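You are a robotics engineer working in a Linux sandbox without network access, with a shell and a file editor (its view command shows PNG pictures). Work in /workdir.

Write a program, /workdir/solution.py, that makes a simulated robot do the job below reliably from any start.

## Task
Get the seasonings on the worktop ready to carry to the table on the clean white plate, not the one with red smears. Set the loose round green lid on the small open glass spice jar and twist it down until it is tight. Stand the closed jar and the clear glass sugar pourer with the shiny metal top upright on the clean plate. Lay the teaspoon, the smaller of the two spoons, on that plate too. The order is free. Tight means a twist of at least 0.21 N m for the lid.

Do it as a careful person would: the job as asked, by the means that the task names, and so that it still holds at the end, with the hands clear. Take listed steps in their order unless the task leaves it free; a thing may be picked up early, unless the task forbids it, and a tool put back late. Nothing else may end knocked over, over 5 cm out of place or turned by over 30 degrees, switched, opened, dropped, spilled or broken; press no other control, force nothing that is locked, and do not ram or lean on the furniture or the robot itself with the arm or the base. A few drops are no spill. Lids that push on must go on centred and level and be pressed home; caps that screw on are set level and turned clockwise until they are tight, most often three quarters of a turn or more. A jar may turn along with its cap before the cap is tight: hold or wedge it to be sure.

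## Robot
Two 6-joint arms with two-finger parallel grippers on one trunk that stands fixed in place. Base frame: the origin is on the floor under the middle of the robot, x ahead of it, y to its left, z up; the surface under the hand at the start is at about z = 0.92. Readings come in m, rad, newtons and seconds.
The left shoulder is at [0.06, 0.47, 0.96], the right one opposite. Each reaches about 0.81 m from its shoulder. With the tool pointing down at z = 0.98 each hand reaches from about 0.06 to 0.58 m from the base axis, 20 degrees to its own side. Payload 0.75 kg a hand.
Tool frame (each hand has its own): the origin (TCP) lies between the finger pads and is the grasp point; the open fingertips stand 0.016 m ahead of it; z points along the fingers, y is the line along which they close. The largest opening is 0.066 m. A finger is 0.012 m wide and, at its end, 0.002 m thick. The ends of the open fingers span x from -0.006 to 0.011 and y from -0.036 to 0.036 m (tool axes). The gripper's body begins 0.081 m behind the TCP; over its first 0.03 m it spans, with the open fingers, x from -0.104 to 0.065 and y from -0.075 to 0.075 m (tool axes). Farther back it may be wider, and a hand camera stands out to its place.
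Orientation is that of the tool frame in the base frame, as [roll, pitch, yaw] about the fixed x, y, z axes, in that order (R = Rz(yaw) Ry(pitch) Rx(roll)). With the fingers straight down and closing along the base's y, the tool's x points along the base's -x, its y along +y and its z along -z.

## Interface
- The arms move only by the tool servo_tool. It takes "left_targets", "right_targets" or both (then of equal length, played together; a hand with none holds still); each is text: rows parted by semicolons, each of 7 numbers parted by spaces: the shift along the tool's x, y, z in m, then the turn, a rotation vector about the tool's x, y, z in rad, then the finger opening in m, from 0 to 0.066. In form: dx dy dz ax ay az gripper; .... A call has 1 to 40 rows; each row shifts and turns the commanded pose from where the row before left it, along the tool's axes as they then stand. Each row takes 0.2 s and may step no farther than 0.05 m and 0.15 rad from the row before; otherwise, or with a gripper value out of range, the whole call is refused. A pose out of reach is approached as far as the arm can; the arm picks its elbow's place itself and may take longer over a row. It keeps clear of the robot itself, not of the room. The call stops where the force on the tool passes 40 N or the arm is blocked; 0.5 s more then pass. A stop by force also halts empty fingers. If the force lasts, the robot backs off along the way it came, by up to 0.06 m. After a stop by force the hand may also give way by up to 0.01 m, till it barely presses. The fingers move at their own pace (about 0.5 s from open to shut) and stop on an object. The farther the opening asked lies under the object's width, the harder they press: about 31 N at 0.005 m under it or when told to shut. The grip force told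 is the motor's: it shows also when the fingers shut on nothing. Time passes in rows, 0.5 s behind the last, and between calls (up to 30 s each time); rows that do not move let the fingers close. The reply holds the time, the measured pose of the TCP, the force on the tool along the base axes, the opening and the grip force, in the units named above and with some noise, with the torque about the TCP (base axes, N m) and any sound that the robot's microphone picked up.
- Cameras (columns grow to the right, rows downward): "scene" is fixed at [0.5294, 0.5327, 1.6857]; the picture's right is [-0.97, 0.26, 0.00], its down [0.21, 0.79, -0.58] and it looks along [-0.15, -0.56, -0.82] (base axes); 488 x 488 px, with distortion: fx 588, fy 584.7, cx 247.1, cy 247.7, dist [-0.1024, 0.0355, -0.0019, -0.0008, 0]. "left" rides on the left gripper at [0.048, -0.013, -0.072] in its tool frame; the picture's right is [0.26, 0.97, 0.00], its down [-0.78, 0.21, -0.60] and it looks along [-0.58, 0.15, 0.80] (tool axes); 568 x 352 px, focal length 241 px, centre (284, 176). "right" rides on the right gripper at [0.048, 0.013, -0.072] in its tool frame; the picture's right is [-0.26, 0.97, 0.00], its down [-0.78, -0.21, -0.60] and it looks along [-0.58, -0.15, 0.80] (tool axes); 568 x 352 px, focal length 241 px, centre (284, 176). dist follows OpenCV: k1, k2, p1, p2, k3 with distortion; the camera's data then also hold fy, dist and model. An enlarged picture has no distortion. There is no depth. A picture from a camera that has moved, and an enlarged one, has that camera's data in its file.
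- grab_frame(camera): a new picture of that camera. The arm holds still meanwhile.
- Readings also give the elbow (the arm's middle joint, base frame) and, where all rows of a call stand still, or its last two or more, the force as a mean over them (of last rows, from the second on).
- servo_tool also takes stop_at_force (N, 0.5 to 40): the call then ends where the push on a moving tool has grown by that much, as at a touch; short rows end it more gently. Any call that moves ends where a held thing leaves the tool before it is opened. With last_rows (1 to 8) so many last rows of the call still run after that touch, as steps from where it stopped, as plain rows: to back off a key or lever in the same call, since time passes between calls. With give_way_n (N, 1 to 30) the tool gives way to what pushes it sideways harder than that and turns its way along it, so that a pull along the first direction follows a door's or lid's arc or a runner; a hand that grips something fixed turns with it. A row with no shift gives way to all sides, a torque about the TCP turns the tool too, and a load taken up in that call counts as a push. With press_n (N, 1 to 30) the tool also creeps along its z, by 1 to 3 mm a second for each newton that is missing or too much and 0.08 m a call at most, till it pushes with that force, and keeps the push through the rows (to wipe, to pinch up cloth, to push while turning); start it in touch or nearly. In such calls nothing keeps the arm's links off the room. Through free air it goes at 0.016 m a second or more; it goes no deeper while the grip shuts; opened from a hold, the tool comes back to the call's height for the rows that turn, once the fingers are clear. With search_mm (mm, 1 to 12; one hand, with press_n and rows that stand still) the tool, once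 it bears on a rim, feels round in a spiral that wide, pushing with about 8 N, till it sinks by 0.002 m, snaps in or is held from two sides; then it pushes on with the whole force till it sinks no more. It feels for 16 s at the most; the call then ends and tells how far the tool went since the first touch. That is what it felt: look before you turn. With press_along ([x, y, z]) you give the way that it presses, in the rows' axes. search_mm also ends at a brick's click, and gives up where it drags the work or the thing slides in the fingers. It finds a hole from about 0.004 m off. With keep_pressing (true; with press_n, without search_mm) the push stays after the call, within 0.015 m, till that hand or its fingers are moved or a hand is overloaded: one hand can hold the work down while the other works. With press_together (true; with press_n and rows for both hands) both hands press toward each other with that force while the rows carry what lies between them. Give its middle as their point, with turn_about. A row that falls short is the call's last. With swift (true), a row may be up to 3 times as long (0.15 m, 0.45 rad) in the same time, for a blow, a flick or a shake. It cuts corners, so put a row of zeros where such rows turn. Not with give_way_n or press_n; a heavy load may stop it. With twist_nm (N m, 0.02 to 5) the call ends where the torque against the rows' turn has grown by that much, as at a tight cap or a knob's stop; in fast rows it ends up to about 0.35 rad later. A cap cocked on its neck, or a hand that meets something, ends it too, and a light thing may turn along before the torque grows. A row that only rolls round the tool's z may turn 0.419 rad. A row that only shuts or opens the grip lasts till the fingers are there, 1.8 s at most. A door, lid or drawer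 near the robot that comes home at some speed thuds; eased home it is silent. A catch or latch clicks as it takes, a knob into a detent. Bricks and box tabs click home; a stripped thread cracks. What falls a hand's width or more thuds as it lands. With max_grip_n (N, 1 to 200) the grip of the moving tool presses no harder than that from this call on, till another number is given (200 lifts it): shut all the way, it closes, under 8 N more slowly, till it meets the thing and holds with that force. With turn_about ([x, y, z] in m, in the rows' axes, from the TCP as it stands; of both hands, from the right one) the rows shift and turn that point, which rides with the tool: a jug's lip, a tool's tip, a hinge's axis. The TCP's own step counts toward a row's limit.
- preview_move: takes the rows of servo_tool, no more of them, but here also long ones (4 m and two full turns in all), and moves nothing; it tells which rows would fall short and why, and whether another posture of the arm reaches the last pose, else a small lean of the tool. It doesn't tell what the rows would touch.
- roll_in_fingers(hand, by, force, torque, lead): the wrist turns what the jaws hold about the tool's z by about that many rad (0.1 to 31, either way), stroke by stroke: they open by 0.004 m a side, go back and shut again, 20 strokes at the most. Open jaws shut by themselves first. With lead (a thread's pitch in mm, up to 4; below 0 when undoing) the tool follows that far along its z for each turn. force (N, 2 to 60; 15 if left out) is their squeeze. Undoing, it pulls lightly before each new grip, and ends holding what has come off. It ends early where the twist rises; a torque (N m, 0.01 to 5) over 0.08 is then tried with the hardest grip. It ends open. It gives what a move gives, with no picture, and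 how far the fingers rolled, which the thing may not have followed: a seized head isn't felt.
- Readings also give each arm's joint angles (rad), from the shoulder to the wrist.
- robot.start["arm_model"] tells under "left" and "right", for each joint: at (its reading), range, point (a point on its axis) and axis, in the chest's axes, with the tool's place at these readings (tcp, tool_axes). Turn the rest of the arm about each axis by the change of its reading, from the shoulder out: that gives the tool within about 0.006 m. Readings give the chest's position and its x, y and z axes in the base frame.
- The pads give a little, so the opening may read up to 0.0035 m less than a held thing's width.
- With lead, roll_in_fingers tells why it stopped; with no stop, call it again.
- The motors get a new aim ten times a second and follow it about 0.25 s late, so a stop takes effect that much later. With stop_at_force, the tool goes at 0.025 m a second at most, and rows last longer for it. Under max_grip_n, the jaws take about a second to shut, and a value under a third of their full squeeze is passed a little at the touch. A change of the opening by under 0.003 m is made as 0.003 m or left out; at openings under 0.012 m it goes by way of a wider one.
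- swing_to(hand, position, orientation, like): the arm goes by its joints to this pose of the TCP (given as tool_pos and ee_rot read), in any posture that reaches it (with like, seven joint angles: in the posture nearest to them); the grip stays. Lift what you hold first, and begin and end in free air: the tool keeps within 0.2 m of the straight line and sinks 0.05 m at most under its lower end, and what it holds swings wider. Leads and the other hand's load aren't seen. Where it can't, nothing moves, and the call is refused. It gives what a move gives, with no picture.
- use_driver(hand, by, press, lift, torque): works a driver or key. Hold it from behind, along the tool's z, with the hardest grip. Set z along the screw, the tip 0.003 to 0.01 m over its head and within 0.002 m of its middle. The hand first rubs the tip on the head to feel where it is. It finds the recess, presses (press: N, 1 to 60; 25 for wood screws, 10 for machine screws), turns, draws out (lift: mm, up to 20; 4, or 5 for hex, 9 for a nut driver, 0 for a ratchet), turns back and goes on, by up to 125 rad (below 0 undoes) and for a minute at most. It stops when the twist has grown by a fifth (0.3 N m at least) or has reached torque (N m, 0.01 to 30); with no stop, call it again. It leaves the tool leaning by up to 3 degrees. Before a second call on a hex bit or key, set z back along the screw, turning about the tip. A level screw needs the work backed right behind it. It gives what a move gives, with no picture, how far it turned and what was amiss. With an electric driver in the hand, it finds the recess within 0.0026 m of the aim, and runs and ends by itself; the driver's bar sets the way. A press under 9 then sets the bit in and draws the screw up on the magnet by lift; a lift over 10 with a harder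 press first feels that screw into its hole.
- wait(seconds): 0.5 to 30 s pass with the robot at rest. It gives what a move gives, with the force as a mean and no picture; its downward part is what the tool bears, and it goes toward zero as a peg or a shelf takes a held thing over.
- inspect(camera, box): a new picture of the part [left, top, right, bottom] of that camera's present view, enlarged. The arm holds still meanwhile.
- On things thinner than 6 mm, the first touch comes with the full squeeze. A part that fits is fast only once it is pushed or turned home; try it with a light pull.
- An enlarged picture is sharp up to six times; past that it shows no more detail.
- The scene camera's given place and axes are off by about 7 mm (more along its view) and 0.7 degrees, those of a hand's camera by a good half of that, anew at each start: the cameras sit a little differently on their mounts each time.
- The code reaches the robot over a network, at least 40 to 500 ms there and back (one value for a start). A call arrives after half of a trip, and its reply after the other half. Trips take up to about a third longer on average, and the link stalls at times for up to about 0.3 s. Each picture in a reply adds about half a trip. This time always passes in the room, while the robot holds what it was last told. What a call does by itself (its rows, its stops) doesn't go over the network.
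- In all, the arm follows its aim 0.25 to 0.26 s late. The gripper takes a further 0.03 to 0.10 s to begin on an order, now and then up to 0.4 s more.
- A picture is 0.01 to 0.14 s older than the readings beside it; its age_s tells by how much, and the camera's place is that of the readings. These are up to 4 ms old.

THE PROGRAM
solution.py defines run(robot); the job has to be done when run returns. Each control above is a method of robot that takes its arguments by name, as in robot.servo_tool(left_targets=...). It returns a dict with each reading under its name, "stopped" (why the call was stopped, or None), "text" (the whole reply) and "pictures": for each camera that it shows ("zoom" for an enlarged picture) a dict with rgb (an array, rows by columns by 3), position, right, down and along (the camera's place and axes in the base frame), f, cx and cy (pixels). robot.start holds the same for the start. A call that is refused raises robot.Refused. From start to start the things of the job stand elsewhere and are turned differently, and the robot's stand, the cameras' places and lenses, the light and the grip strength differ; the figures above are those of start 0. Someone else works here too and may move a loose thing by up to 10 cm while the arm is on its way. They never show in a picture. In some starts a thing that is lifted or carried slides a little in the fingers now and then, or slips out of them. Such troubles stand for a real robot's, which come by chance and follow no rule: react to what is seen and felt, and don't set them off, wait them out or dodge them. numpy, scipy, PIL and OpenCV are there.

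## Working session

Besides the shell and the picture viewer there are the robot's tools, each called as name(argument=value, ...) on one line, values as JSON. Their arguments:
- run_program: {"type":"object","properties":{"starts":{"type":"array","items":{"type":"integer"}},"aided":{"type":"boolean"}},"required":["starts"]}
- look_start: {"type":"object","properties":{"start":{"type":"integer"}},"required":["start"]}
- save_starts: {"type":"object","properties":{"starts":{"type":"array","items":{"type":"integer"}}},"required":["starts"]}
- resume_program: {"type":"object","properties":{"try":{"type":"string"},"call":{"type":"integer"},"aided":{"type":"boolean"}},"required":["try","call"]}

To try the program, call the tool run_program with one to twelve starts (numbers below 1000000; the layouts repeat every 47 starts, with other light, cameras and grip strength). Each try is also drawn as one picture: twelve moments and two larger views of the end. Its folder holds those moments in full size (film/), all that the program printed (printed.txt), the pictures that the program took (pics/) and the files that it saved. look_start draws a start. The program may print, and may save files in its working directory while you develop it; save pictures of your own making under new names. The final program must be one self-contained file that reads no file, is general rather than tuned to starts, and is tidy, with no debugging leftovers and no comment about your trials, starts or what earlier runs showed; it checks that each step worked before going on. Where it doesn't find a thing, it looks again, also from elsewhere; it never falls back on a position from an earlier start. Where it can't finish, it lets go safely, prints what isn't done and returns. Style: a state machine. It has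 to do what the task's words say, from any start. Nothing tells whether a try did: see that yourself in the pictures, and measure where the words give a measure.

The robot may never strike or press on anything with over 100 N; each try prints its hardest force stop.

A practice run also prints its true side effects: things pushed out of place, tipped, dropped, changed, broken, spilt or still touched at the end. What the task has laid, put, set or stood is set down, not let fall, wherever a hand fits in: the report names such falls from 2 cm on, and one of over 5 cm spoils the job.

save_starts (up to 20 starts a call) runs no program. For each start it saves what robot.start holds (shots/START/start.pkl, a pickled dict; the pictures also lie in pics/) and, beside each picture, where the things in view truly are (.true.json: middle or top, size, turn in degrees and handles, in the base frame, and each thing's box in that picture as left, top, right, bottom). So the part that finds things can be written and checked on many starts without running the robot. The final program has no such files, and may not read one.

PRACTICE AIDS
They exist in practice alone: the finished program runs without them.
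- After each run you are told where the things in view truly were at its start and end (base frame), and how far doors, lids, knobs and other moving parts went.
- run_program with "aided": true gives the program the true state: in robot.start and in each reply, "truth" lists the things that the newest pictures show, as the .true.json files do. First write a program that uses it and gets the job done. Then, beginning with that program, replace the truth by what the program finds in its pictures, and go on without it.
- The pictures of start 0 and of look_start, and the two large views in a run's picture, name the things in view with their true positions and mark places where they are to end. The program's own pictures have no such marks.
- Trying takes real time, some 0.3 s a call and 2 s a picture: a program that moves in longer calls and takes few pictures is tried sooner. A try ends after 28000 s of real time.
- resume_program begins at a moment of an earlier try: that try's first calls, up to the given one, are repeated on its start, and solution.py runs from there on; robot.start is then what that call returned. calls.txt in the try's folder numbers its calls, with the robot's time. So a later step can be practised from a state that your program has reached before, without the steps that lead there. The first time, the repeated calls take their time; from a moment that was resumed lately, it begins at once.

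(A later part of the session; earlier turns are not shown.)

View /workdir/view/end059.png

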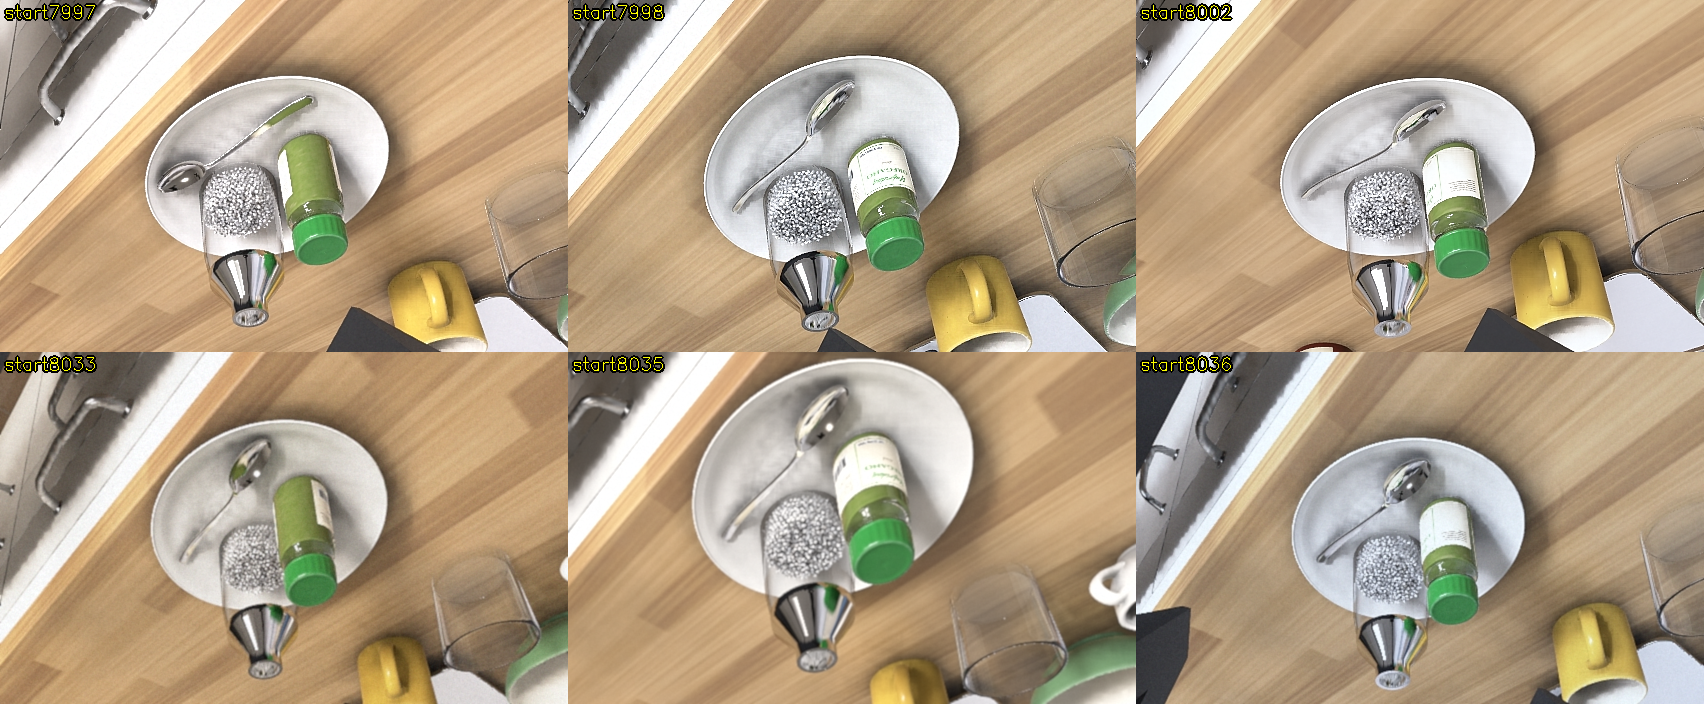

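View /workdir/runs/059_start8036/film.png

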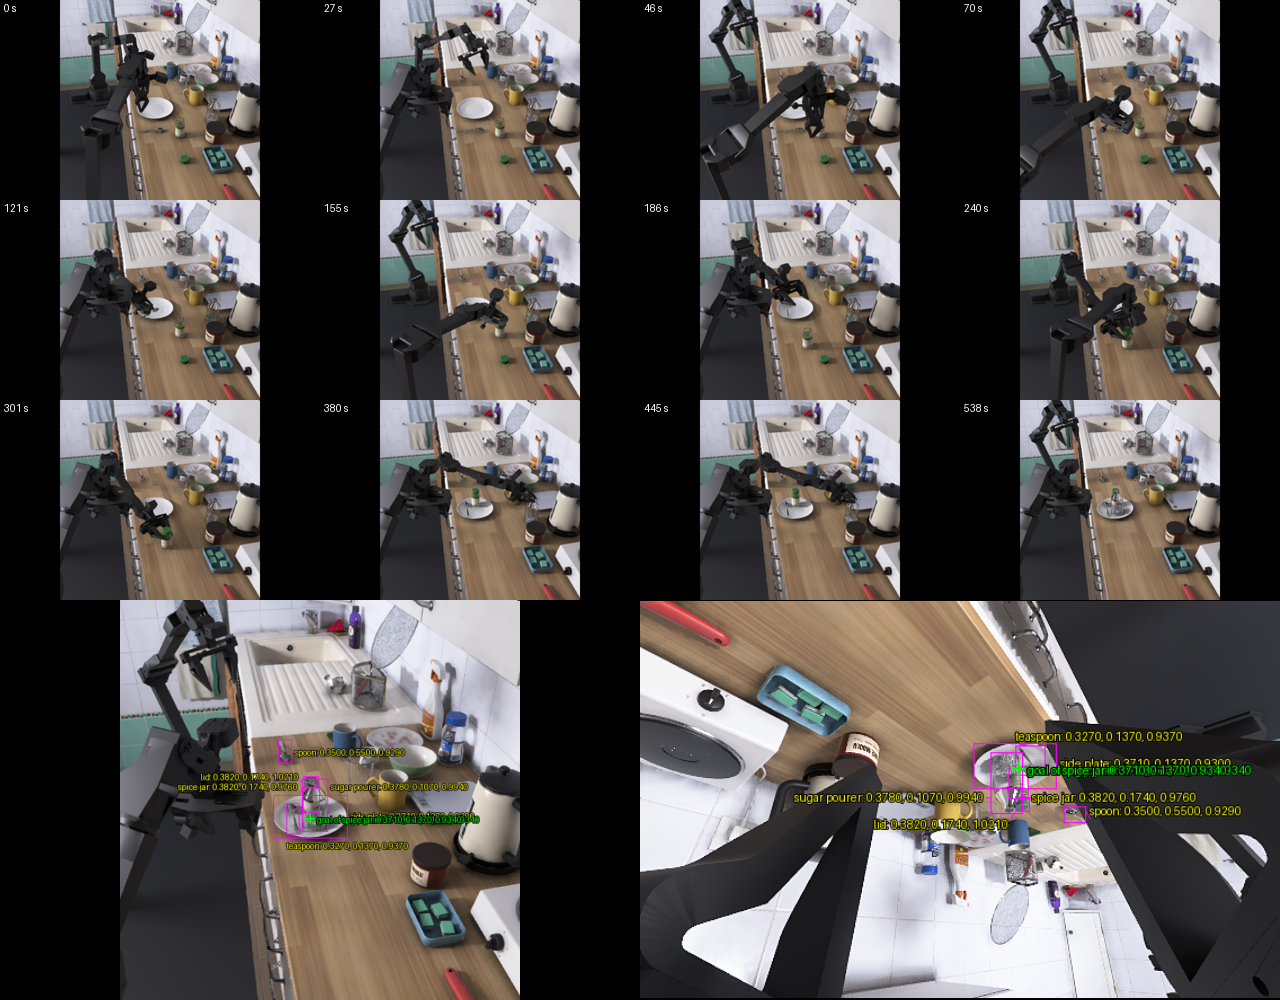

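```bash
cd /workdir && sed -n 290,416p runs/059_start8036/calls.txt | cut -c1-200
```

```text
290 400.8 s servo_tool
291 403.1 s servo_tool
292 404.4 s servo_tool
293 410.0 s servo_tool
294 410.0 s inspect
295 410.2 s inspect
296 410.3 s inspect
297 410.4 s inspect
298 410.6 s inspect
299 410.7 s inspect
300 411.0 s inspect
301 411.1 s inspect
302 411.2 s inspect
303 411.4 s inspect
304 411.5 s inspect
305 411.6 s inspect
306 419.7 s servo_tool
307 419.8 s inspect
308 419.9 s inspect
309 420.0 s grab_frame
310 421.7 s servo_tool
311 421.8 s inspect
312 421.9 s inspect
313 422.0 s grab_frame
314 424.6 s servo_tool
315 425.6 s servo_tool
316 426.6 s servo_tool
317 428.2 s servo_tool
318 430.4 s servo_tool
319 431.2 s swing_to
320 433.1 s servo_tool
321 433.9 s swing_to
322 435.9 s servo_tool
323 436.7 s swing_to
324 438.6 s servo_tool
325 439.4 s swing_to
326 441.3 s servo_tool
327 442.1 s swing_to
328 444.0 s servo_tool
329 444.8 s swing_to
330 446.2 s servo_tool
331 447.4 s servo_tool
332 448.3 s servo_tool
333 449.3 s servo_tool
334 450.3 s servo_tool
335 451.2 s servo_tool
336 452.3 s servo_tool
337 453.5 s servo_tool
338 455.2 s servo_tool
339 457.3 s servo_tool
340 459.5 s servo_tool
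341 460.9 s servo_tool
342 466.4 s servo_tool
343 466.5 s inspect
344 466.6 s inspect
345 466.7 s inspect
346 466.9 s inspect
347 467.0 s inspect
348 467.1 s inspect
349 467.4 s inspect
350 467.6 s inspect
351 467.7 s inspect
352 467.9 s inspect
353 468.0 s inspect
354 468.1 s inspect
355 475.9 s servo_tool
356 475.9 s inspect
357 476.0 s inspect
358 476.1 s grab_frame
359 477.6 s servo_tool
360 477.6 s inspect
361 477.7 s inspect
362 477.9 s grab_frame
363 480.7 s servo_tool
364 481.6 s servo_tool
365 483.0 s servo_tool
366 489.6 s servo_tool
367 489.7 s inspect
368 489.8 s inspect
369 489.9 s grab_frame
370 491.2 s servo_tool
371 492.2 s servo_tool
372 493.1 s servo_tool
373 495.1 s servo_tool
374 496.3 s servo_tool
375 498.4 s servo_tool
376 500.0 s servo_tool
377 506.0 s servo_tool
378 506.1 s inspect
379 506.2 s inspect
380 506.3 s inspect
381 512.6 s servo_tool
382 512.6 s inspect
383 512.8 s inspect
384 512.9 s grab_frame
385 513.9 s servo_tool
386 513.9 s inspect
387 514.0 s inspect
388 514.2 s grab_frame
389 516.8 s servo_tool
390 518.0 s servo_tool
391 522.8 s servo_tool
392 522.8 s inspect
393 522.9 s inspect
394 523.0 s grab_frame
395 524.9 s servo_tool
396 525.9 s servo_tool
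397 526.8 s servo_tool
398 528.6 s servo_tool
399 529.8 s servo_tool
400 532.1 s servo_tool
401 536.1 s servo_tool
402 536.1 s inspect
403 536.3 s inspect
404 536.4 s inspect
405 536.7 s inspect
406 536.8 s inspect
407 536.9 s inspect
408 537.0 s inspect
409 537.1 s inspect
410 537.2 s inspect
411 537.6 s inspect
412 537.7 s inspect
413 537.8 s inspect
414 538.1 s inspect
415 538.2 s inspect
416 538.3 s inspect
```

```bash
cd /workdir && cat src/b_arm.py
```

```text
# ---------------------------------------------------------------- arms

# What calibration finds for an arm: joint offsets, shift and turn of the camera on its mount,
# shift of the fingers on the wrist, shift and tilt of the arm's foot.
ERROR_SPREAD = np.array([0.012] * 3 + [0.045] * 3 + [0.004] * 3 + [0.005] * 3 + [0.001] * 3
                        + [0.004, 0.004, 0.002, 0.003, 0.003])
# How far a joint's command runs ahead of it when it turns forward and backward: a part from
# friction alone (rad) and a part that grows with the weight it bears (rad per N m).
LAG_FORWARD = np.array([[0.002, 0.006, 0.006, 0, 0.001, 0], [0, -0.0019, -0.0008, 0, -0.007, 0]])
LAG_BACKWARD = np.array([[-0.002, -0.016, 0.0, 0, -0.007, 0], [0, -0.0042, -0.0022, 0, -0.009, 0]])
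LEAST_TURN, MOST_LEAD = np.array([0.001, 0.004, 0.001, 0, 0.001, 0]), 0.12
# With the elbow under this angle, the friction in the joints can read as enough force to stop a slow call.
STRAIGHT_ELBOW = 0.95
# The hand behind its fingers as boxes in tool axes: finger rail, camera, housing, wrist.
HAND_BOXES = [((-0.03, 0.03), (-0.075, 0.075), (-0.111, -0.07)), ((0.02, 0.066), (-0.035, 0.035), (-0.1, -0.058)),
              ((-0.104, -0.03), (-0.03, 0.03), (-0.135, -0.085)), ((-0.035, 0.035), (-0.04, 0.04), (-0.24, -0.111))]
HAND_CORNERS = np.array([(0, 0.033, 0.016), (0, -0.033, 0.016)] + [c for b in HAND_BOXES for c in itertools.product(*b)])
FINGER_HULL = np.array([[0.01, 0, 0.016], [-0.001, 0, 0.016], [0.01, 0.002, 0.016], [0.029, 0, -0.042],
                        [0.029, 0.015, -0.042], [0.024, 0.035, -0.046], [-0.016, 0, -0.065], [-0.012, 0.06, -0.055]])


class SceneCamera:
    """The fixed camera, treated like one on a hand that never moves."""

    side, joints, width = "scene", None, 0.0
    spread = np.array([1e-6] * 6 + [0.008] * 3 + [0.012] * 3 + [1e-6] * 8)

    def __init__(self):
        self.errors = np.zeros(len(self.spread))
        self.wood, self.plain_view, self.trusted = [0.44, -0.04, 5.0], None, True

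    @staticmethod
    def tool_at(joints, errors=None):
        return np.eye(4)


class Arm:
    """One arm, steered in true poses: it allows for its own errors and for the friction in its joints."""

    spread = ERROR_SPREAD

    def __init__(self, robot, side):
        self.robot, self.side = robot, side
        self.errors = np.zeros(len(ERROR_SPREAD))
        self.grip, self.load = OPEN, 0.0
        self.wood, self.plain_view = [0.44, -0.04, 5.0], None
        self.note(robot.start)
        self.aim, self.adrift = self.joints, True

    def note(self, reply):
        self.reply = reply
        self.width = reply[self.side + "_gripper_width"]
        q = np.delete(reply[self.side + "_joint angles"], 2) * ([-1, 1, 1, -1, 1, -1] if self.side == "left" else 1)
        slopes = jacobian(lambda x: forward(self.side, x), q)[:3]
        self.joints = q + np.linalg.pinv(slopes) @ (reply[self.side + "_tool_pos"] - forward(self.side, q)[:3, 3])

    def foot(self, errors):
        tilt = rot([errors[18], errors[19], 0])
        return pose(errors[15:18] + SHOULDER[self.side] - tilt @ SHOULDER[self.side], tilt)

    def tool_at(self, joints, errors=None):
        errors = self.errors if errors is None else errors
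        return self.foot(errors) @ forward(self.side, joints + errors[:6]) @ pose(errors[12:15])

    @property
    def tool(self):
        return self.tool_at(self.joints)

    def finger_hulls(self):
        return [apply(self.tool, (FINGER_HULL + [0, self.width / 2, 0]) * [1, side, 1]) for side in (-1, 1)]

    def body_hulls(self):
        """Corners of the hand's parts, the forearm and the upper arm."""
        cube = 0.04 * np.array(list(itertools.product((-1, 1), repeat=3)))
        wrist, elbow = apply(self.tool, [0, 0, -HAND]), np.array(self.reply[self.side + "_elbow"])
        return ([apply(self.tool, list(itertools.product(*box))) for box in HAND_BOXES]
                + [np.r_[wrist + cube, elbow + 1.5 * cube], np.r_[elbow + 1.5 * cube, SHOULDER[self.side] + 2 * cube]])

    def azimuth(self, point):
        return np.arctan2(*(point[:2] - SHOULDER[self.side][:2])[::-1])

    def reach(self, point):
        return np.linalg.norm(point[:2] - SHOULDER[self.side][:2])

    def solve(self, target, margin=0.0, roll=0.0):
        """The joint readings at which the tool truly has this pose, or None if it is out of reach."""
        frame = np.linalg.inv(self.foot(self.errors)) @ target @ pose(-self.errors[12:15])
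        q = inverse(self.side, frame, roll)
        if q is not None and abs(q[4]) < 0.35:
            # The wrist is nearly straight: keep the hand in the arm's plane, or the forearm would flip.
            turn = wrap(self.azimuth(frame[:3, 3]) - np.arctan2(frame[1, 2], frame[0, 2]))
            q = inverse(self.side, pose(frame[:3, 3], rot_z(turn) @ frame[:3, :3])) if abs(turn) < 0.06 else None
        if q is None:
            return None
        q = q - self.errors[:6]
        return q if np.all(q > JOINT_LOW + margin) and np.all(q < JOINT_HIGH - margin) else None

    def lag(self, q, ways):
        """How far the commands must run ahead before the joints follow, each going its way."""
        arms = np.sin([q[1] + ELBOW_SET, q[1] + q[2], q[1] + q[2] + q[4]])
        shares = arms * (np.array([6.4, 3.8, 0.7]) + 9.8 * self.load * np.array([UPPER_ARM, FOREARM, HAND]))
        torque = np.array([0, shares.sum(), shares[1:].sum(), 0, shares[2], 0])
        return np.where(ways > 0, LAG_FORWARD[0] + LAG_FORWARD[1] * torque, LAG_BACKWARD[0] + LAG_BACKWARD[1] * torque)

    def send(self, aims):
        """Plays joint commands as rows of servo_tool; tells whether all of them ran."""
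        rows, frame = [], forward(self.side, self.aim)
        for a, b in zip([self.aim] + aims, aims):
            step = difference(forward(self.side, b), forward(self.side, a))
            parts = int(max(np.linalg.norm(step[:3]) / 0.046, np.linalg.norm(step[3:]) / 0.142)) + 1
            for k in range(1, parts + 1):
                target = forward(self.side, a + (b - a) * k / parts)
                row = np.linalg.inv(frame) @ target
                rows.append(" ".join(f"{v:.6f}" for v in (*row[:3, 3], *rotvec(row[:3, :3]), self.grip)))
                frame = target
        self.aim = aims[-1]
        for k in range(0, len(rows), 40):
            self.note(self.robot.servo_tool(**{self.side + "_targets": "; ".join(rows[k:k + 40])}))
            if self.reply["stopped"] or "out of reach" in self.reply["text"]:
                self.aim, self.adrift = self.joints, True
                return False
        return True

    def lead(self, path):
        """The commands that lead the joints along a path of readings, each ahead by its lag."""
        lead, turned, aims = np.clip(self.aim - self.joints, -MOST_LEAD, MOST_LEAD), self.joints, []
        for q in path:
            moving = abs(q - turned) >= LEAST_TURN
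            lead = np.where(moving, self.lag(q, np.sign(q - turned)), lead)
            turned = np.where(moving, q, turned)
            aims.append(turned + lead)
        return aims

    def hasten(self, path):
        """The path with longer steps where the hand draws back from a straight elbow."""
        kept = [self.joints]
        for q, after in zip(path, path[1:]):
            drawing_back = kept[-1][2] < q[2] < STRAIGHT_ELBOW and q[1] < kept[-1][1]
            if not drawing_back or np.linalg.norm(difference(self.tool_at(after), self.tool_at(kept[-1]))[:3]) > 0.04:
                kept.append(q)
        return kept[1:] + path[-1:]

    def follow(self, path):
        """Follows a path of readings, taking it up again after a stop that the posture explains: the servo falls
        short at a straight wrist, and friction reads as a large force at a straight elbow."""
        for _ in range(6):
            if self.send(self.lead(self.hasten(path))):
                return True
            if self.reply["stopped"] and not ("force" in self.reply["stopped"] and self.joints[2] < STRAIGHT_ELBOW):
                break
            self.anchor()
            path = path[np.argmin([np.linalg.norm(difference(self.tool_at(q), self.tool)) for q in path]):]
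        return False

    def swing(self, target):
        """Goes to a pose joint by joint, for long ways high over the things."""
        start, end = self.joints, self.solve(target)
        step = difference(target, self.tool)
        count = max(np.linalg.norm(step[:3]) / 0.028, np.linalg.norm(step[3:]) / 0.1, abs(end - start).max() / 0.1)
        for rise in np.arange(0, 0.4, 0.04):
            path = [start + s * (end - start) - [0, rise * np.sin(np.pi * s), 0, 0, 0, 0] for s in ease(count)]
            heights = [apply(self.tool_at(q), HAND_CORNERS)[:, 2].min() for q in path]
            if min(heights) > min(heights[0], heights[-1]) - 0.008:
                break
        return self.follow(path)

    def glide(self, targets, pace):
        """Goes through poses in straight lines, by `pace` a row."""
        corners = [self.tool] + list(targets)
        steps = [difference(b, a) for a, b in zip(corners, corners[1:])]
        marks = np.cumsum([0] + [max(np.linalg.norm(s[:3]), 0.15 * np.linalg.norm(s[3:]), 1e-6) for s in steps])
        path = [self.joints]
        for s in ease(marks[-1] / pace):
            k = min(np.searchsorted(marks, s * marks[-1]), len(steps)) - 1
            part = steps[k] * (s * marks[-1] - marks[k]) / (marks[k + 1] - marks[k])
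            q = self.solve(pose(corners[k][:3, 3] + part[:3], rot(part[3:]) @ corners[k][:3, :3]), -0.05, path[-1][3])
            if q is not None:
                path.append(q)
        return self.follow(path[1:] or path)

    def settle(self, target, within=0.0013):
        """Corrects what friction has left over; the sticky shoulder is moved only if it must be."""
        weights = np.array([1 / 0.0003] * 3 + [1 / 0.005] * 3)
        for near in within * np.array([1, 1, 1.2, 1.5, 1.9, 2.3, 2.7, 3]):
            miss = difference(target, self.tool)
            if np.linalg.norm(miss[:3]) < near and np.linalg.norm(miss[3:]) < 12 * near:
                break
            slopes = jacobian(self.tool_at, self.joints) * weights[:, None]
            for shoulder in (1 / 0.01, 1e5):
                damping = np.diag([10, shoulder, 10, 50, 10, 10]) ** 2
                change = np.linalg.solve(slopes.T @ slopes + damping, slopes.T @ (miss * weights))
                if abs(change[1]) > 0.004:
                    break
            ways = np.sign(change)
            slack = np.maximum(ways * (self.joints + self.lag(self.joints, ways) - self.aim) - LEAST_TURN / 2, 0)
            nudge = np.where(abs(change) >= LEAST_TURN, change + 0.8 * ways * slack * (LEAST_TURN > 0), 0)
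            aim = self.aim + np.clip(nudge, -MOST_LEAD, MOST_LEAD)
            if not self.send([aim, aim]):
                break
        return np.linalg.norm(difference(target, self.tool)[:3])

    def anchor(self):
        """Ties the command to the arm's present place, if a call has left it unknown."""
        if not self.adrift:
            return
        here = forward(self.side, self.joints)
        with contextlib.suppress(self.robot.Refused):
            self.note(self.robot.swing_to(hand=self.side, position=here[:3, 3].tolist(),
                                          orientation=Rotation.from_matrix(here[:3, :3]).as_euler("xyz").tolist(),
                                          like=list(self.reply[self.side + "_joint angles"])))
            aim = inverse(self.side, here, self.joints[3])
            self.aim, self.adrift = self.joints if aim is None else aim, False

    def roll(self, angle):
        """Turns the wrist alone; gives the torque that it then meets."""
        self.send([self.aim + [0, 0, 0, 0, 0, angle]])
        return -self.tool[:3, 2] @ self.reply[self.side + "_torque"]

    def seek(self):
        """Presses what the hand holds down on a rim and feels round till it sinks; gives how far it sank."""
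        rows = "; ".join([f"0 0 0 0 0 0 {self.grip}"] * 5)
        self.note(self.robot.servo_tool(**{self.side + "_targets": rows}, press_n=8, search_mm=5))
        self.aim, self.adrift = self.joints, True
        return -self.reply.get(f"the {self.side} tool went since the first touch", [0, 0, 0])[2]

    def set_grip(self, opening):
        self.grip = float(np.clip(opening, 0, OPEN))
        self.send([self.aim] * 2)


def ease(count):
    """Shares of a way that start and end gently, about `count` steps' worth."""
    t = np.linspace(0, 1, int(1.3 * count) + 3)[1:]
    return t - 0.8 * np.sin(2 * np.pi * t) / (2 * np.pi)
```

```bash
cd /workdir && cat src/f_job.py | head -420
```

```text
# ---------------------------------------------------------------- seeing and handling

# Poses of the hands for looking: azimuth toward the middle, reach, height, pitch, roll.
SURVEY = [(0.45, 0.32, 1.19, 0.0, -0.6), (0.57, 0.44, 1.13, 0.0, -1.6), (0.9, 0.42, 1.19, 0.15, -0.6),
          (1.05, 0.48, 1.13, 0.17, 0.0), (0.85, 0.51, 1.19, 0.5, 0.4), (0.75, 0.56, 1.13, 0.5, -0.2),
          (0.75, 0.45, 1.12, 0.0, 0.6), (0.5, 0.42, 1.19, 0.15, 1.2), (0.7, 0.36, 1.12, 0.6, 0.0)]
PARKED = (0.9, 0.19, 1.27, 0.45, 0.25)
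THINGS = ("plate", "jar", "pourer", "lid", "spoon")
WEIGHTS = {"spoon": 0.02, "lid": 0.01, "jar": 0.1, "pourer": 0.25}
WIDTHS = {"spoon": (0.0011, 0.012), "lid": (0.031, 0.043), "jar": (0.036, 0.047), "pourer": (0.015, 0.036)}
# How far from its last place the teaspoon is sought: a spoon beyond that is the other one.
STRAY = {"spoon": 0.22}
# What has slid down in the fingers would push the plate: the hand stops for a look with the jar at these distances
# from the plate's middle, and with the spoon after each such stretch over the plate.
JAR_STOPS, SPOON_STRETCH = (0.09, 0.135), 0.035
SLIDES = np.arange(0, 0.042, 0.002)


class Trouble(Exception):
    """A step didn't work out as planned."""


def station(arm, azimuth, reach, height, pitch, roll):
    side = 1 if arm.side == "left" else -1
    position = SHOULDER[arm.side] * [1, 1, 0] + reach * heading(-side * azimuth) + height * UP
    return pose(position, tool_axes(-side * azimuth, pitch, side * roll))


class Worker:
    """The two arms and the cameras, with what they know of the scene: finds things and moves them."""

    def __init__(self, robot):
        self.robot = robot
        self.arms = self.left, self.right = Arm(robot, "left"), Arm(robot, "right")
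        self.camera, self.scene = SceneCamera(), Scene()
        self.held = None
        self.doubts = {}
        self.false_alarms = collections.Counter()
        self.viewpoints = itertools.cycle([0.0, 0.12, -0.12])

    def trace(self, *a, **k):
        pass

    def look(self, owner, around=None, radius=0.0, arms=None):
        """A view without what the arms cover; enlarged to a radius round a place, if one is given."""
        if around is None:
            picture = self.robot.grab_frame(camera=owner.side)["pictures"][owner.side]
        else:
            ring = [[*around[:2], TABLE] + radius * heading(a) + rise * UP for a in range(7) for rise in (0, 0.1)]
            picture = self.robot.inspect(camera=owner.side, box=owner.plain_view.box_round(ring))["pictures"]["zoom"]
        hulls = [hull for arm in arms or self.arms
                 for hull in arm.finger_hulls() + ([] if arm is owner else arm.body_hulls())]
        view = View(owner, picture, hulls, around is not None)
        if around is None:
            owner.plain_view = view
        return view

    def watch(self, place, radius):
        """Enlarged views of a place from the scene camera and from the parked hands."""
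        owners = [self.camera] * self.camera.trusted + list(filter(self.is_parked, self.arms))
        return [self.look(owner, place, radius) for owner in owners]

    def look_round(self):
        """Views of the worktop from the hands' stations, which differ each time, and from the scene camera."""
        views, turn = [], next(self.viewpoints)
        for arm in self.arms:
            for azimuth, *rest in SURVEY:
                self.travel(arm, station(arm, azimuth + turn, *rest))
                views.append(self.look(arm))
            self.park(arm)
        self.look(self.camera)
        return views + self.watch([0.45, 0.0], 0.3)

    def unblocked(self, views, name, place):
        """The views without the parts where other things stand in front of this one."""
        middle = np.array([place[0], place[1], TABLE])
        frames = {other: self.scene.frame(other) for other in ("jar", "pourer") if other in self.scene.places}
        if self.held:
            frames[self.held.name] = self.held.arm.tool @ np.linalg.inv(self.held.grasp)
        frames.pop(name, None)
        return [view.without([skin(other, frame) for other, frame in frames.items() if name == "plate"
                              or np.linalg.norm(frame[:3, 3] - view.eye) < np.linalg.norm(middle - view.eye)])
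                for view in views]

    def search(self, name, views, near, within):
        """The score and the place of the best match for a thing, on the worktop or on the plate.

        A match that the cameras barely see counts less, and the expected place counts a little more."""
        scene, kind, fits = self.scene, self.scene.looks(name), []
        turns = (-1, 0, 1) if name == "spoon" else (0,)
        places = [near] + best_few(hints(kind, views, near, within, 0.0), lambda p: match(kind, p, views, 0.006)[0])
        if name != "plate" and "plate" in scene.places and scene.off_plate_centre(near) < within + 0.08:
            places += best_few(hints(kind, views, scene.places["plate"], 0.13, 0.008),
                               lambda p: scene.match(name, p, views, 0.006)[0])
        for place in places:
            clear = self.unblocked(views, name, place)
            place = refine(place, lambda p, gap: scene.match(name, p, clear, gap)[0], turns)
            (score,), (seen,) = scene.match(name, place[None], clear, 0.004)
            fits.append((score * min(seen / 2.5, 1) * (place[0] > scene.edge), place))
        return max(fits, key=lambda fit: fit[0] + 0.1 * (fit is fits[0]))

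    def review(self, arm, focus, skip=None):
        """Checks the things against new pictures; tells whether all are where they were."""
        scene, views, same = self.scene, self.watch(focus, 0.17) + [self.look(arm)], True
        for name in [name for name in THINGS if name in scene.places]:
            old = scene.places[name]
            clear = self.unblocked(views, name, old)
            (score,), (seen,) = scene.match(name, old[None], clear, 0.004)
            self.trace("review", thing=name, seen=seen, score=score, place=old)
            if seen < 0.5 or score > (0.12 if scene.on_plate(name) else 0.55) or name == skip:
                continue
            margin = 0.15 * (1 + self.false_alarms[name])
            better, new = self.search(name, clear, old, 0.13)
            if better > max(SURE[name], score + margin) and np.linalg.norm((new - old)[:2]) > 0.007:
                self.trace("moved", thing=name, score=score, new=better, shift=(new - old) * 1000)
                scene.shift(name, new)
            elif score > 0.25 - margin:
                continue
            self.doubts[name], same = old, False
        return same

    def go(self, arm, targets, pace):
        if not arm.glide(targets, pace):
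            raise Trouble(f"the {arm.side} arm was stopped: {arm.reply['stopped']}")

    def travel(self, arm, target):
        """Goes up and then over the things to a pose."""
        if target is None or arm.solve(target) is None:
            raise Trouble(f"the place is out of the {arm.side} arm's reach")
        high = above(arm, arm.tool)
        if high is not None and high[2, 3] > arm.tool[2, 3] + 0.01:
            self.go(arm, [high], 0.025)
        arm.grip = OPEN
        arm.anchor()
        if not arm.swing(target):
            raise Trouble(f"the {arm.side} arm was stopped: {arm.reply['stopped']}")

    def is_parked(self, arm):
        return np.linalg.norm(difference(station(arm, *PARKED), arm.tool)[:3]) < 0.04

    def park(self, *arms):
        for arm in arms:
            if not self.is_parked(arm):
                self.travel(arm, station(arm, *PARKED))

    def approach(self, arm, tool, skip=None):
        """Brings a hand to its stand-off before a grasp; tells whether all is still as it was planned for."""
        near = stand_off(tool)
        self.travel(arm, above(arm, near))
        if not self.review(arm, tool[:3, 3], skip):
            return False
        self.go(arm, [near], 0.02)
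        return self.review(arm, tool[:3, 3], skip)

    def take(self, name, arm, grasp, place):
        """Closes a hand on a thing from its stand-off."""
        tool = self.scene.frame(name, place) @ grasp
        arm.grip = OPENINGS[name]
        self.go(arm, [tool @ pose([0, 0, -0.02]), tool], 0.008)
        miss = arm.settle(tool)
        self.trace("at grasp", thing=name, miss=difference(arm.tool, tool), place=place)
        if miss > 0.005:
            raise Trouble(f"the hand didn't get to the {name}")
        arm.set_grip(0)
        self.trace("shut", thing=name, width=arm.width, miss=difference(arm.tool, tool))
        self.check_hold(name, arm)

    def pick_up(self, move):
        self.take(move.name, move.arm, move.grasp, move.start)
        self.held, move.arm.load = move, WEIGHTS[move.name]
        del self.scene.places[move.name]

    @staticmethod
    def holds(name, arm):
        return WIDTHS[name][0] < arm.width < WIDTHS[name][1]

    def check_hold(self, name, arm):
        if not self.holds(name, arm):
            raise Trouble(f"the {name} isn't in the fingers as it should be")

    def release(self, arm, opening):
        arm.load = 0.0
        arm.set_grip(opening)
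        self.go(arm, [arm.tool @ pose([0, 0, -0.02]), stand_off(arm.tool)], 0.01)

    def allow_for_slide(self):
        """Sees whether the held jar has slid down in the fingers, and raises the rest of its way by as much."""
        move = self.held
        foot = (move.arm.tool @ np.linalg.inv(move.grasp))[:3, 3]
        views = self.watch(foot, 0.12) + [self.look(move.arm)]
        scores = np.array([match(self.scene.looks("jar"), foot[None] * [1, 1, 0], views, 0.003, floor)[0][0]
                           for floor in foot[2] - TABLE - SLIDES])
        slide = SLIDES[scores.argmax()]
        self.trace("slide", thing="jar", slide=slide, best=scores.max(), none=scores[:3].max())
        if slide < 0.007 or scores.max() < scores[:3].max() + 0.03:
            return False
        move.grasp, move.way = shifted(move.grasp, slide * UP), [shifted(tool, slide * UP) for tool in move.way]
        return True

    def legs(self, move):
        """A move's way, parted where the hand stops for a look."""
        frames = np.array(move.way) @ np.linalg.inv(move.grasp)
        stages = np.zeros(len(frames))
        if move.name == "jar":
            stages = np.digitize(self.scene.off_plate_centre(frames[:, :3, 3]), JAR_STOPS)
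        elif move.name == "spoon":
            parts = np.array([cylinders("spoon", frame)[:, :2] for frame in frames])
            steps = np.linalg.norm(np.diff(parts, axis=0, prepend=parts[:1]), axis=2).max(1)
            stages = np.cumsum(steps * (self.scene.off_plate_centre(parts).min(1) < 0.11)) // SPOON_STRETCH
        return np.split(move.way, np.flatnonzero(np.diff(stages)) + 1)

    def carry(self):
        """Carries the held thing along its way; at each stop it must still be held, and all else must be in place."""
        move, legs = self.held, self.legs(self.held)
        for leg in legs:
            self.go(move.arm, leg, 0.012)
            self.check_hold(move.name, move.arm)
            if move.name == "jar" and self.allow_for_slide() and leg is not legs[-1]:
                raise Trouble("the jar has slid in the fingers")
            self.trace("carried", thing=move.name, width=move.arm.width, miss=difference(move.arm.tool, leg[-1]))
            if not self.review(move.arm, move.goal):
                raise Trouble(f"something seems to have moved while the {move.name} was carried")

    def set_down(self, place):
        name, arm = self.held.name, self.held.arm
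        tool = self.scene.frame(name, place) @ self.held.grasp
        self.go(arm, [shifted(tool, 0.008 * UP)], 0.006)
        arm.settle(shifted(tool, 0.008 * UP), 0.002)
        arm.glide([shifted(tool, -0.003 * UP)], 0.003)
        self.trace("down", thing=name, width=arm.width, miss=difference(arm.tool, tool))
        self.scene.places[name], self.doubts[name], self.held = place, place, None
        self.release(arm, OPENINGS[name])
        self.trace("placed", thing=name, goal=place)

    def let_go(self):
        """Takes a held thing back the way it came and sets it down, then takes both hands away."""
        move = self.held
        if move and self.holds(move.name, move.arm):
            here = np.argmin([np.linalg.norm(tool[:3, 3] - move.arm.tool[:3, 3]) for tool in move.way])
            self.go(move.arm, move.way[here::-1], 0.012)
            self.set_down(move.start)
        elif move:
            self.scene.places[move.name], self.held = move.arm.tool[:3, 3] * [1, 1, 0], None
            move.arm.load = 0.0
        for arm in (self.right, self.left):
            arm.anchor()
            if arm.tool[2, 3] < TABLE + 0.17:
                self.release(arm, max(arm.grip, min(arm.width + 0.02, OPEN)))
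            self.park(arm)

    def transfer(self, name, goals, bound=TOO_COSTLY):
        """Carries a thing to one of the goals; tells whether there was a way to try it."""
        move = Planner(self.scene, name).move(self.arms, goals, bound)
        self.trace("plan", thing=name, cost=move.cost, arm=move.arm and move.arm.side, goal=move.goal, grasp=move.grasp)
        if move.arm is None:
            return False
        self.park(self.right if move.arm is self.left else self.left)
        if self.approach(move.arm, self.scene.frame(name, move.start) @ move.grasp):
            self.pick_up(move)
            self.carry()
            self.set_down(move.goal)
        return True

    def bring(self, name, goals):
        """One move toward a thing's goals: straight there, nearer to the left hand, or a neighbour out of the way."""
        scene = self.scene
        for bound in (5.0, 10.0, TOO_COSTLY):
            if self.transfer(name, goals, bound):
                return
            if name in RELAY_REACH and self.transfer(name, relay_spots(scene, self.left, name), bound):
                return
        near = [(np.linalg.norm((place - scene.places[name])[:2]), other) for other, place in scene.places.items()
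                if other not in (name, "plate") and not scene.on_plate(other)]
        for distance, other in sorted(near):
            if distance < 0.25 and self.transfer(other, spots_apart(scene, *self.arms, other, name, distance + 0.06)):
                return
        raise Trouble(f"there is no free way for the {name}")


# ---------------------------------------------------------------- the job

# While it turns the lid, the right hand keeps its fingers this far round from the left hand's housing.
FINGER_BERTH = 0.7
# Torques (N m) beyond that of the free thread: the lid begins to bind, is tight, and is well past that.
BINDING, TIGHT, VERY_TIGHT = 0.11, 0.23, 0.36
# A lid that is tight after a smaller turn than this is cocked on the neck.
LEAST_TWIST = 3.0
# Heights at which the lid's lower edge may be while it is on the jar; over the last one it rests on the rim.
LID_HEIGHTS, LID_HIGH = np.arange(0.085, 0.105, 0.001), 0.0965
# The left hand's pads centre the jar between them; along its fingers, the lid is tried at these offsets.
SEAT_OFFSETS = (0.0, 0.0, 0.005, -0.005, 0.01, -0.01)
# A lid that is pressed on sinks this far below the rim when it tips over the edge, and when it goes round the neck.
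TIPPED, SEATED = 0.004, 0.0095
# How often a state may be entered.
PATIENCE = collections.defaultdict(lambda: 12, survey=3, choose=120, look_again=60, recover=24,
                                   ready_jar=20, seat_lid=24, twist_lid=20)


class Job(Worker):
    """The state machine: each state is a method that does one step and returns the next state."""

    def __init__(self, robot):
        super().__init__(robot)
        self.visits = collections.Counter()
        self.lid_move, self.seat_offsets = None, iter(())
        self.torques, self.turned, self.tight = [0.08] * 3, 0.0, False

    def stroke(self):
        """The right wrist's angle at the start of a stroke on the lid, and the stroke's length."""
        jar = self.scene.places["jar"]
        start = self.right.azimuth(jar) - self.left.azimuth(jar) - np.pi / 2 + FINGER_BERTH
        return start, min(np.pi - 2 * FINGER_BERTH, JOINT_HIGH[5] - 0.15 - start)

    def cap_pose(self, place, floor, turn=0.0):
        """The right hand's pose for a lid at a place and height, so far into a stroke."""
        axes = rot_z(self.right.azimuth(place) - self.stroke()[0] - turn)
        return pose([place[0], place[1], TABLE + floor], axes) @ CAP_HOLD

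    def look_at_neck(self):
        """Views of the jar's top from the left hand and from the right one."""
        self.left.note(self.right.reply)
        return [self.look(self.left), self.look(self.right, arms=[self.right])]

    def see_lid(self, views, place, floors):
        """Finds the lid over the jar: its place and height."""
        score, seen_at, floor = fit_lid(place, views, floors)
        self.trace("lid", thing="lid", score=score, shift=(seen_at - place) * 1000, floor=floor, place=seen_at)
        if score < 0.15:
            raise Trouble("the lid isn't where it should be")
        return seen_at, floor

    def undone(self):
        """The parts of the job that are still to do, in their order, by the state that does each."""
        parts = {"lay_spoon": ("the teaspoon on the plate", self.scene.on_plate("spoon")),
                 "ready_jar": ("the lid tight on the jar", self.scene.capped and self.tight),
                 "stand_jar": ("the jar on the plate", self.scene.on_plate("jar")),
                 "stand_pourer": ("the sugar pourer on the plate", self.scene.on_plate("pourer"))}
        return {state: words for state, (words, done) in parts.items() if not done}

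    def survey(self):
        """Calibrates arms and cameras, finds the things and charts the clutter."""
        self.park(*self.arms)
        views = self.look_round()
        calibrated = calibrate(views, self.arms)
        # From far off and low down the grain doesn't show: such a scene camera can't be calibrated, and is left out.
        if calibrated and sum(view.matches for view in views if view.owner is self.camera) < 50:
            self.camera.trusted, views = False, [view for view in views if view.owner is not self.camera]
        self.scene.places = {}
        for name in THINGS:
            score, place = self.search(name, views, np.array([0.45, 0, 0]), 1.0)
            self.trace("found", thing=name, score=score, place=place)
            if score > SURE[name]:
                self.scene.places[name] = place
        self.scene.chart(views)
        self.trace("surveyed", ok=calibrated)
        return "choose" if calibrated and len(self.scene.places) == len(THINGS) else "survey"

    def choose(self):
        if self.doubts:
            return "look_again"
        return next(iter(self.undone()), "check")

    def look_again(self):
        """Finds the things whose places are in doubt, from the parked hands or else from all stations."""
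        scene, all_round = self.scene, None
        self.park(*self.arms)
        for name in [name for name in THINGS if name in self.doubts]:
            old, hint = self.doubts[name], scene.places[name]
            views = self.watch(hint, 0.15)
            score, place = self.search(name, views, hint, 0.13)
            self.trace("again", thing=name, score=score, shift=(place - hint) * 1000, place=place)
            if score < SURE[name] + 0.06:
                all_round = all_round or self.look_round()
                score, place = max((score, place), self.search(name, all_round + views, hint, STRAY.get(name, 1.0)),
                                   key=lambda fit: fit[0])
                self.trace("again", thing=name, score=score, shift=(place - hint) * 1000, place=place)
            if score < SURE[name]:
                print(f"The {name} can't be found, or it doesn't stand upright.")
                del scene.places[name]
                return "finish"
            scene.places[name] = place
            del self.doubts[name]
            if old is not hint:
                self.false_alarms[name] += np.linalg.norm((place - old)[:2]) < 0.005
        return "choose"

    def lay_spoon(self):
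        self.bring("spoon", plate_goals(self.scene, "spoon"))
        return "choose"

    def ready_jar(self):
        """Brings jar and lid to places where both hands can work on them."""
        scene = self.scene
        here, spots = work_cost(scene, *self.arms, scene.places["jar"]), work_spots(scene, *self.arms)
        if here > min([cost for _, cost in spots], default=0) + (3.0 if scene.capped else 1.0):
            self.bring("jar", spots)
        elif not scene.capped and (here > 6 or not Planner(scene, "lid").picks([self.right], [(CAP_HOLD, TOO_COSTLY - 6)])):
            self.bring("lid", lid_spots(scene, self.right))
        else:
            return "steady_jar"
        return "choose"

    def steady_jar(self):
        """The left hand takes hold of the jar where it stands."""
        self.park(self.right)
        place = self.scene.places["jar"]
        if not self.approach(self.left, steady_cost(self.scene, self.left, place)[1]):
            return "choose"
        self.take("jar", self.left, STEADY_HOLD, np.r_[place[:2], self.left.azimuth(place)])
        self.scene.places["jar"] = place = (self.left.tool @ np.linalg.inv(STEADY_HOLD))[:3, 3] * [1, 1, 0]
        if not self.scene.capped:
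            return "take_lid"
        self.travel(self.right, self.cap_pose(place, 0.15))
        self.right.grip = OPENINGS["lid"]
        return "twist_lid"

    def take_lid(self):
        planner, arm, jar = Planner(self.scene, "lid"), self.right, self.scene.places["jar"]
        planner.others = np.r_[planner.others, np.insert(apply(self.left.tool, HAND_POINTS), 2, 0.005, 1)]
        picks = planner.picks([arm], [(CAP_HOLD, 0.0)])
```

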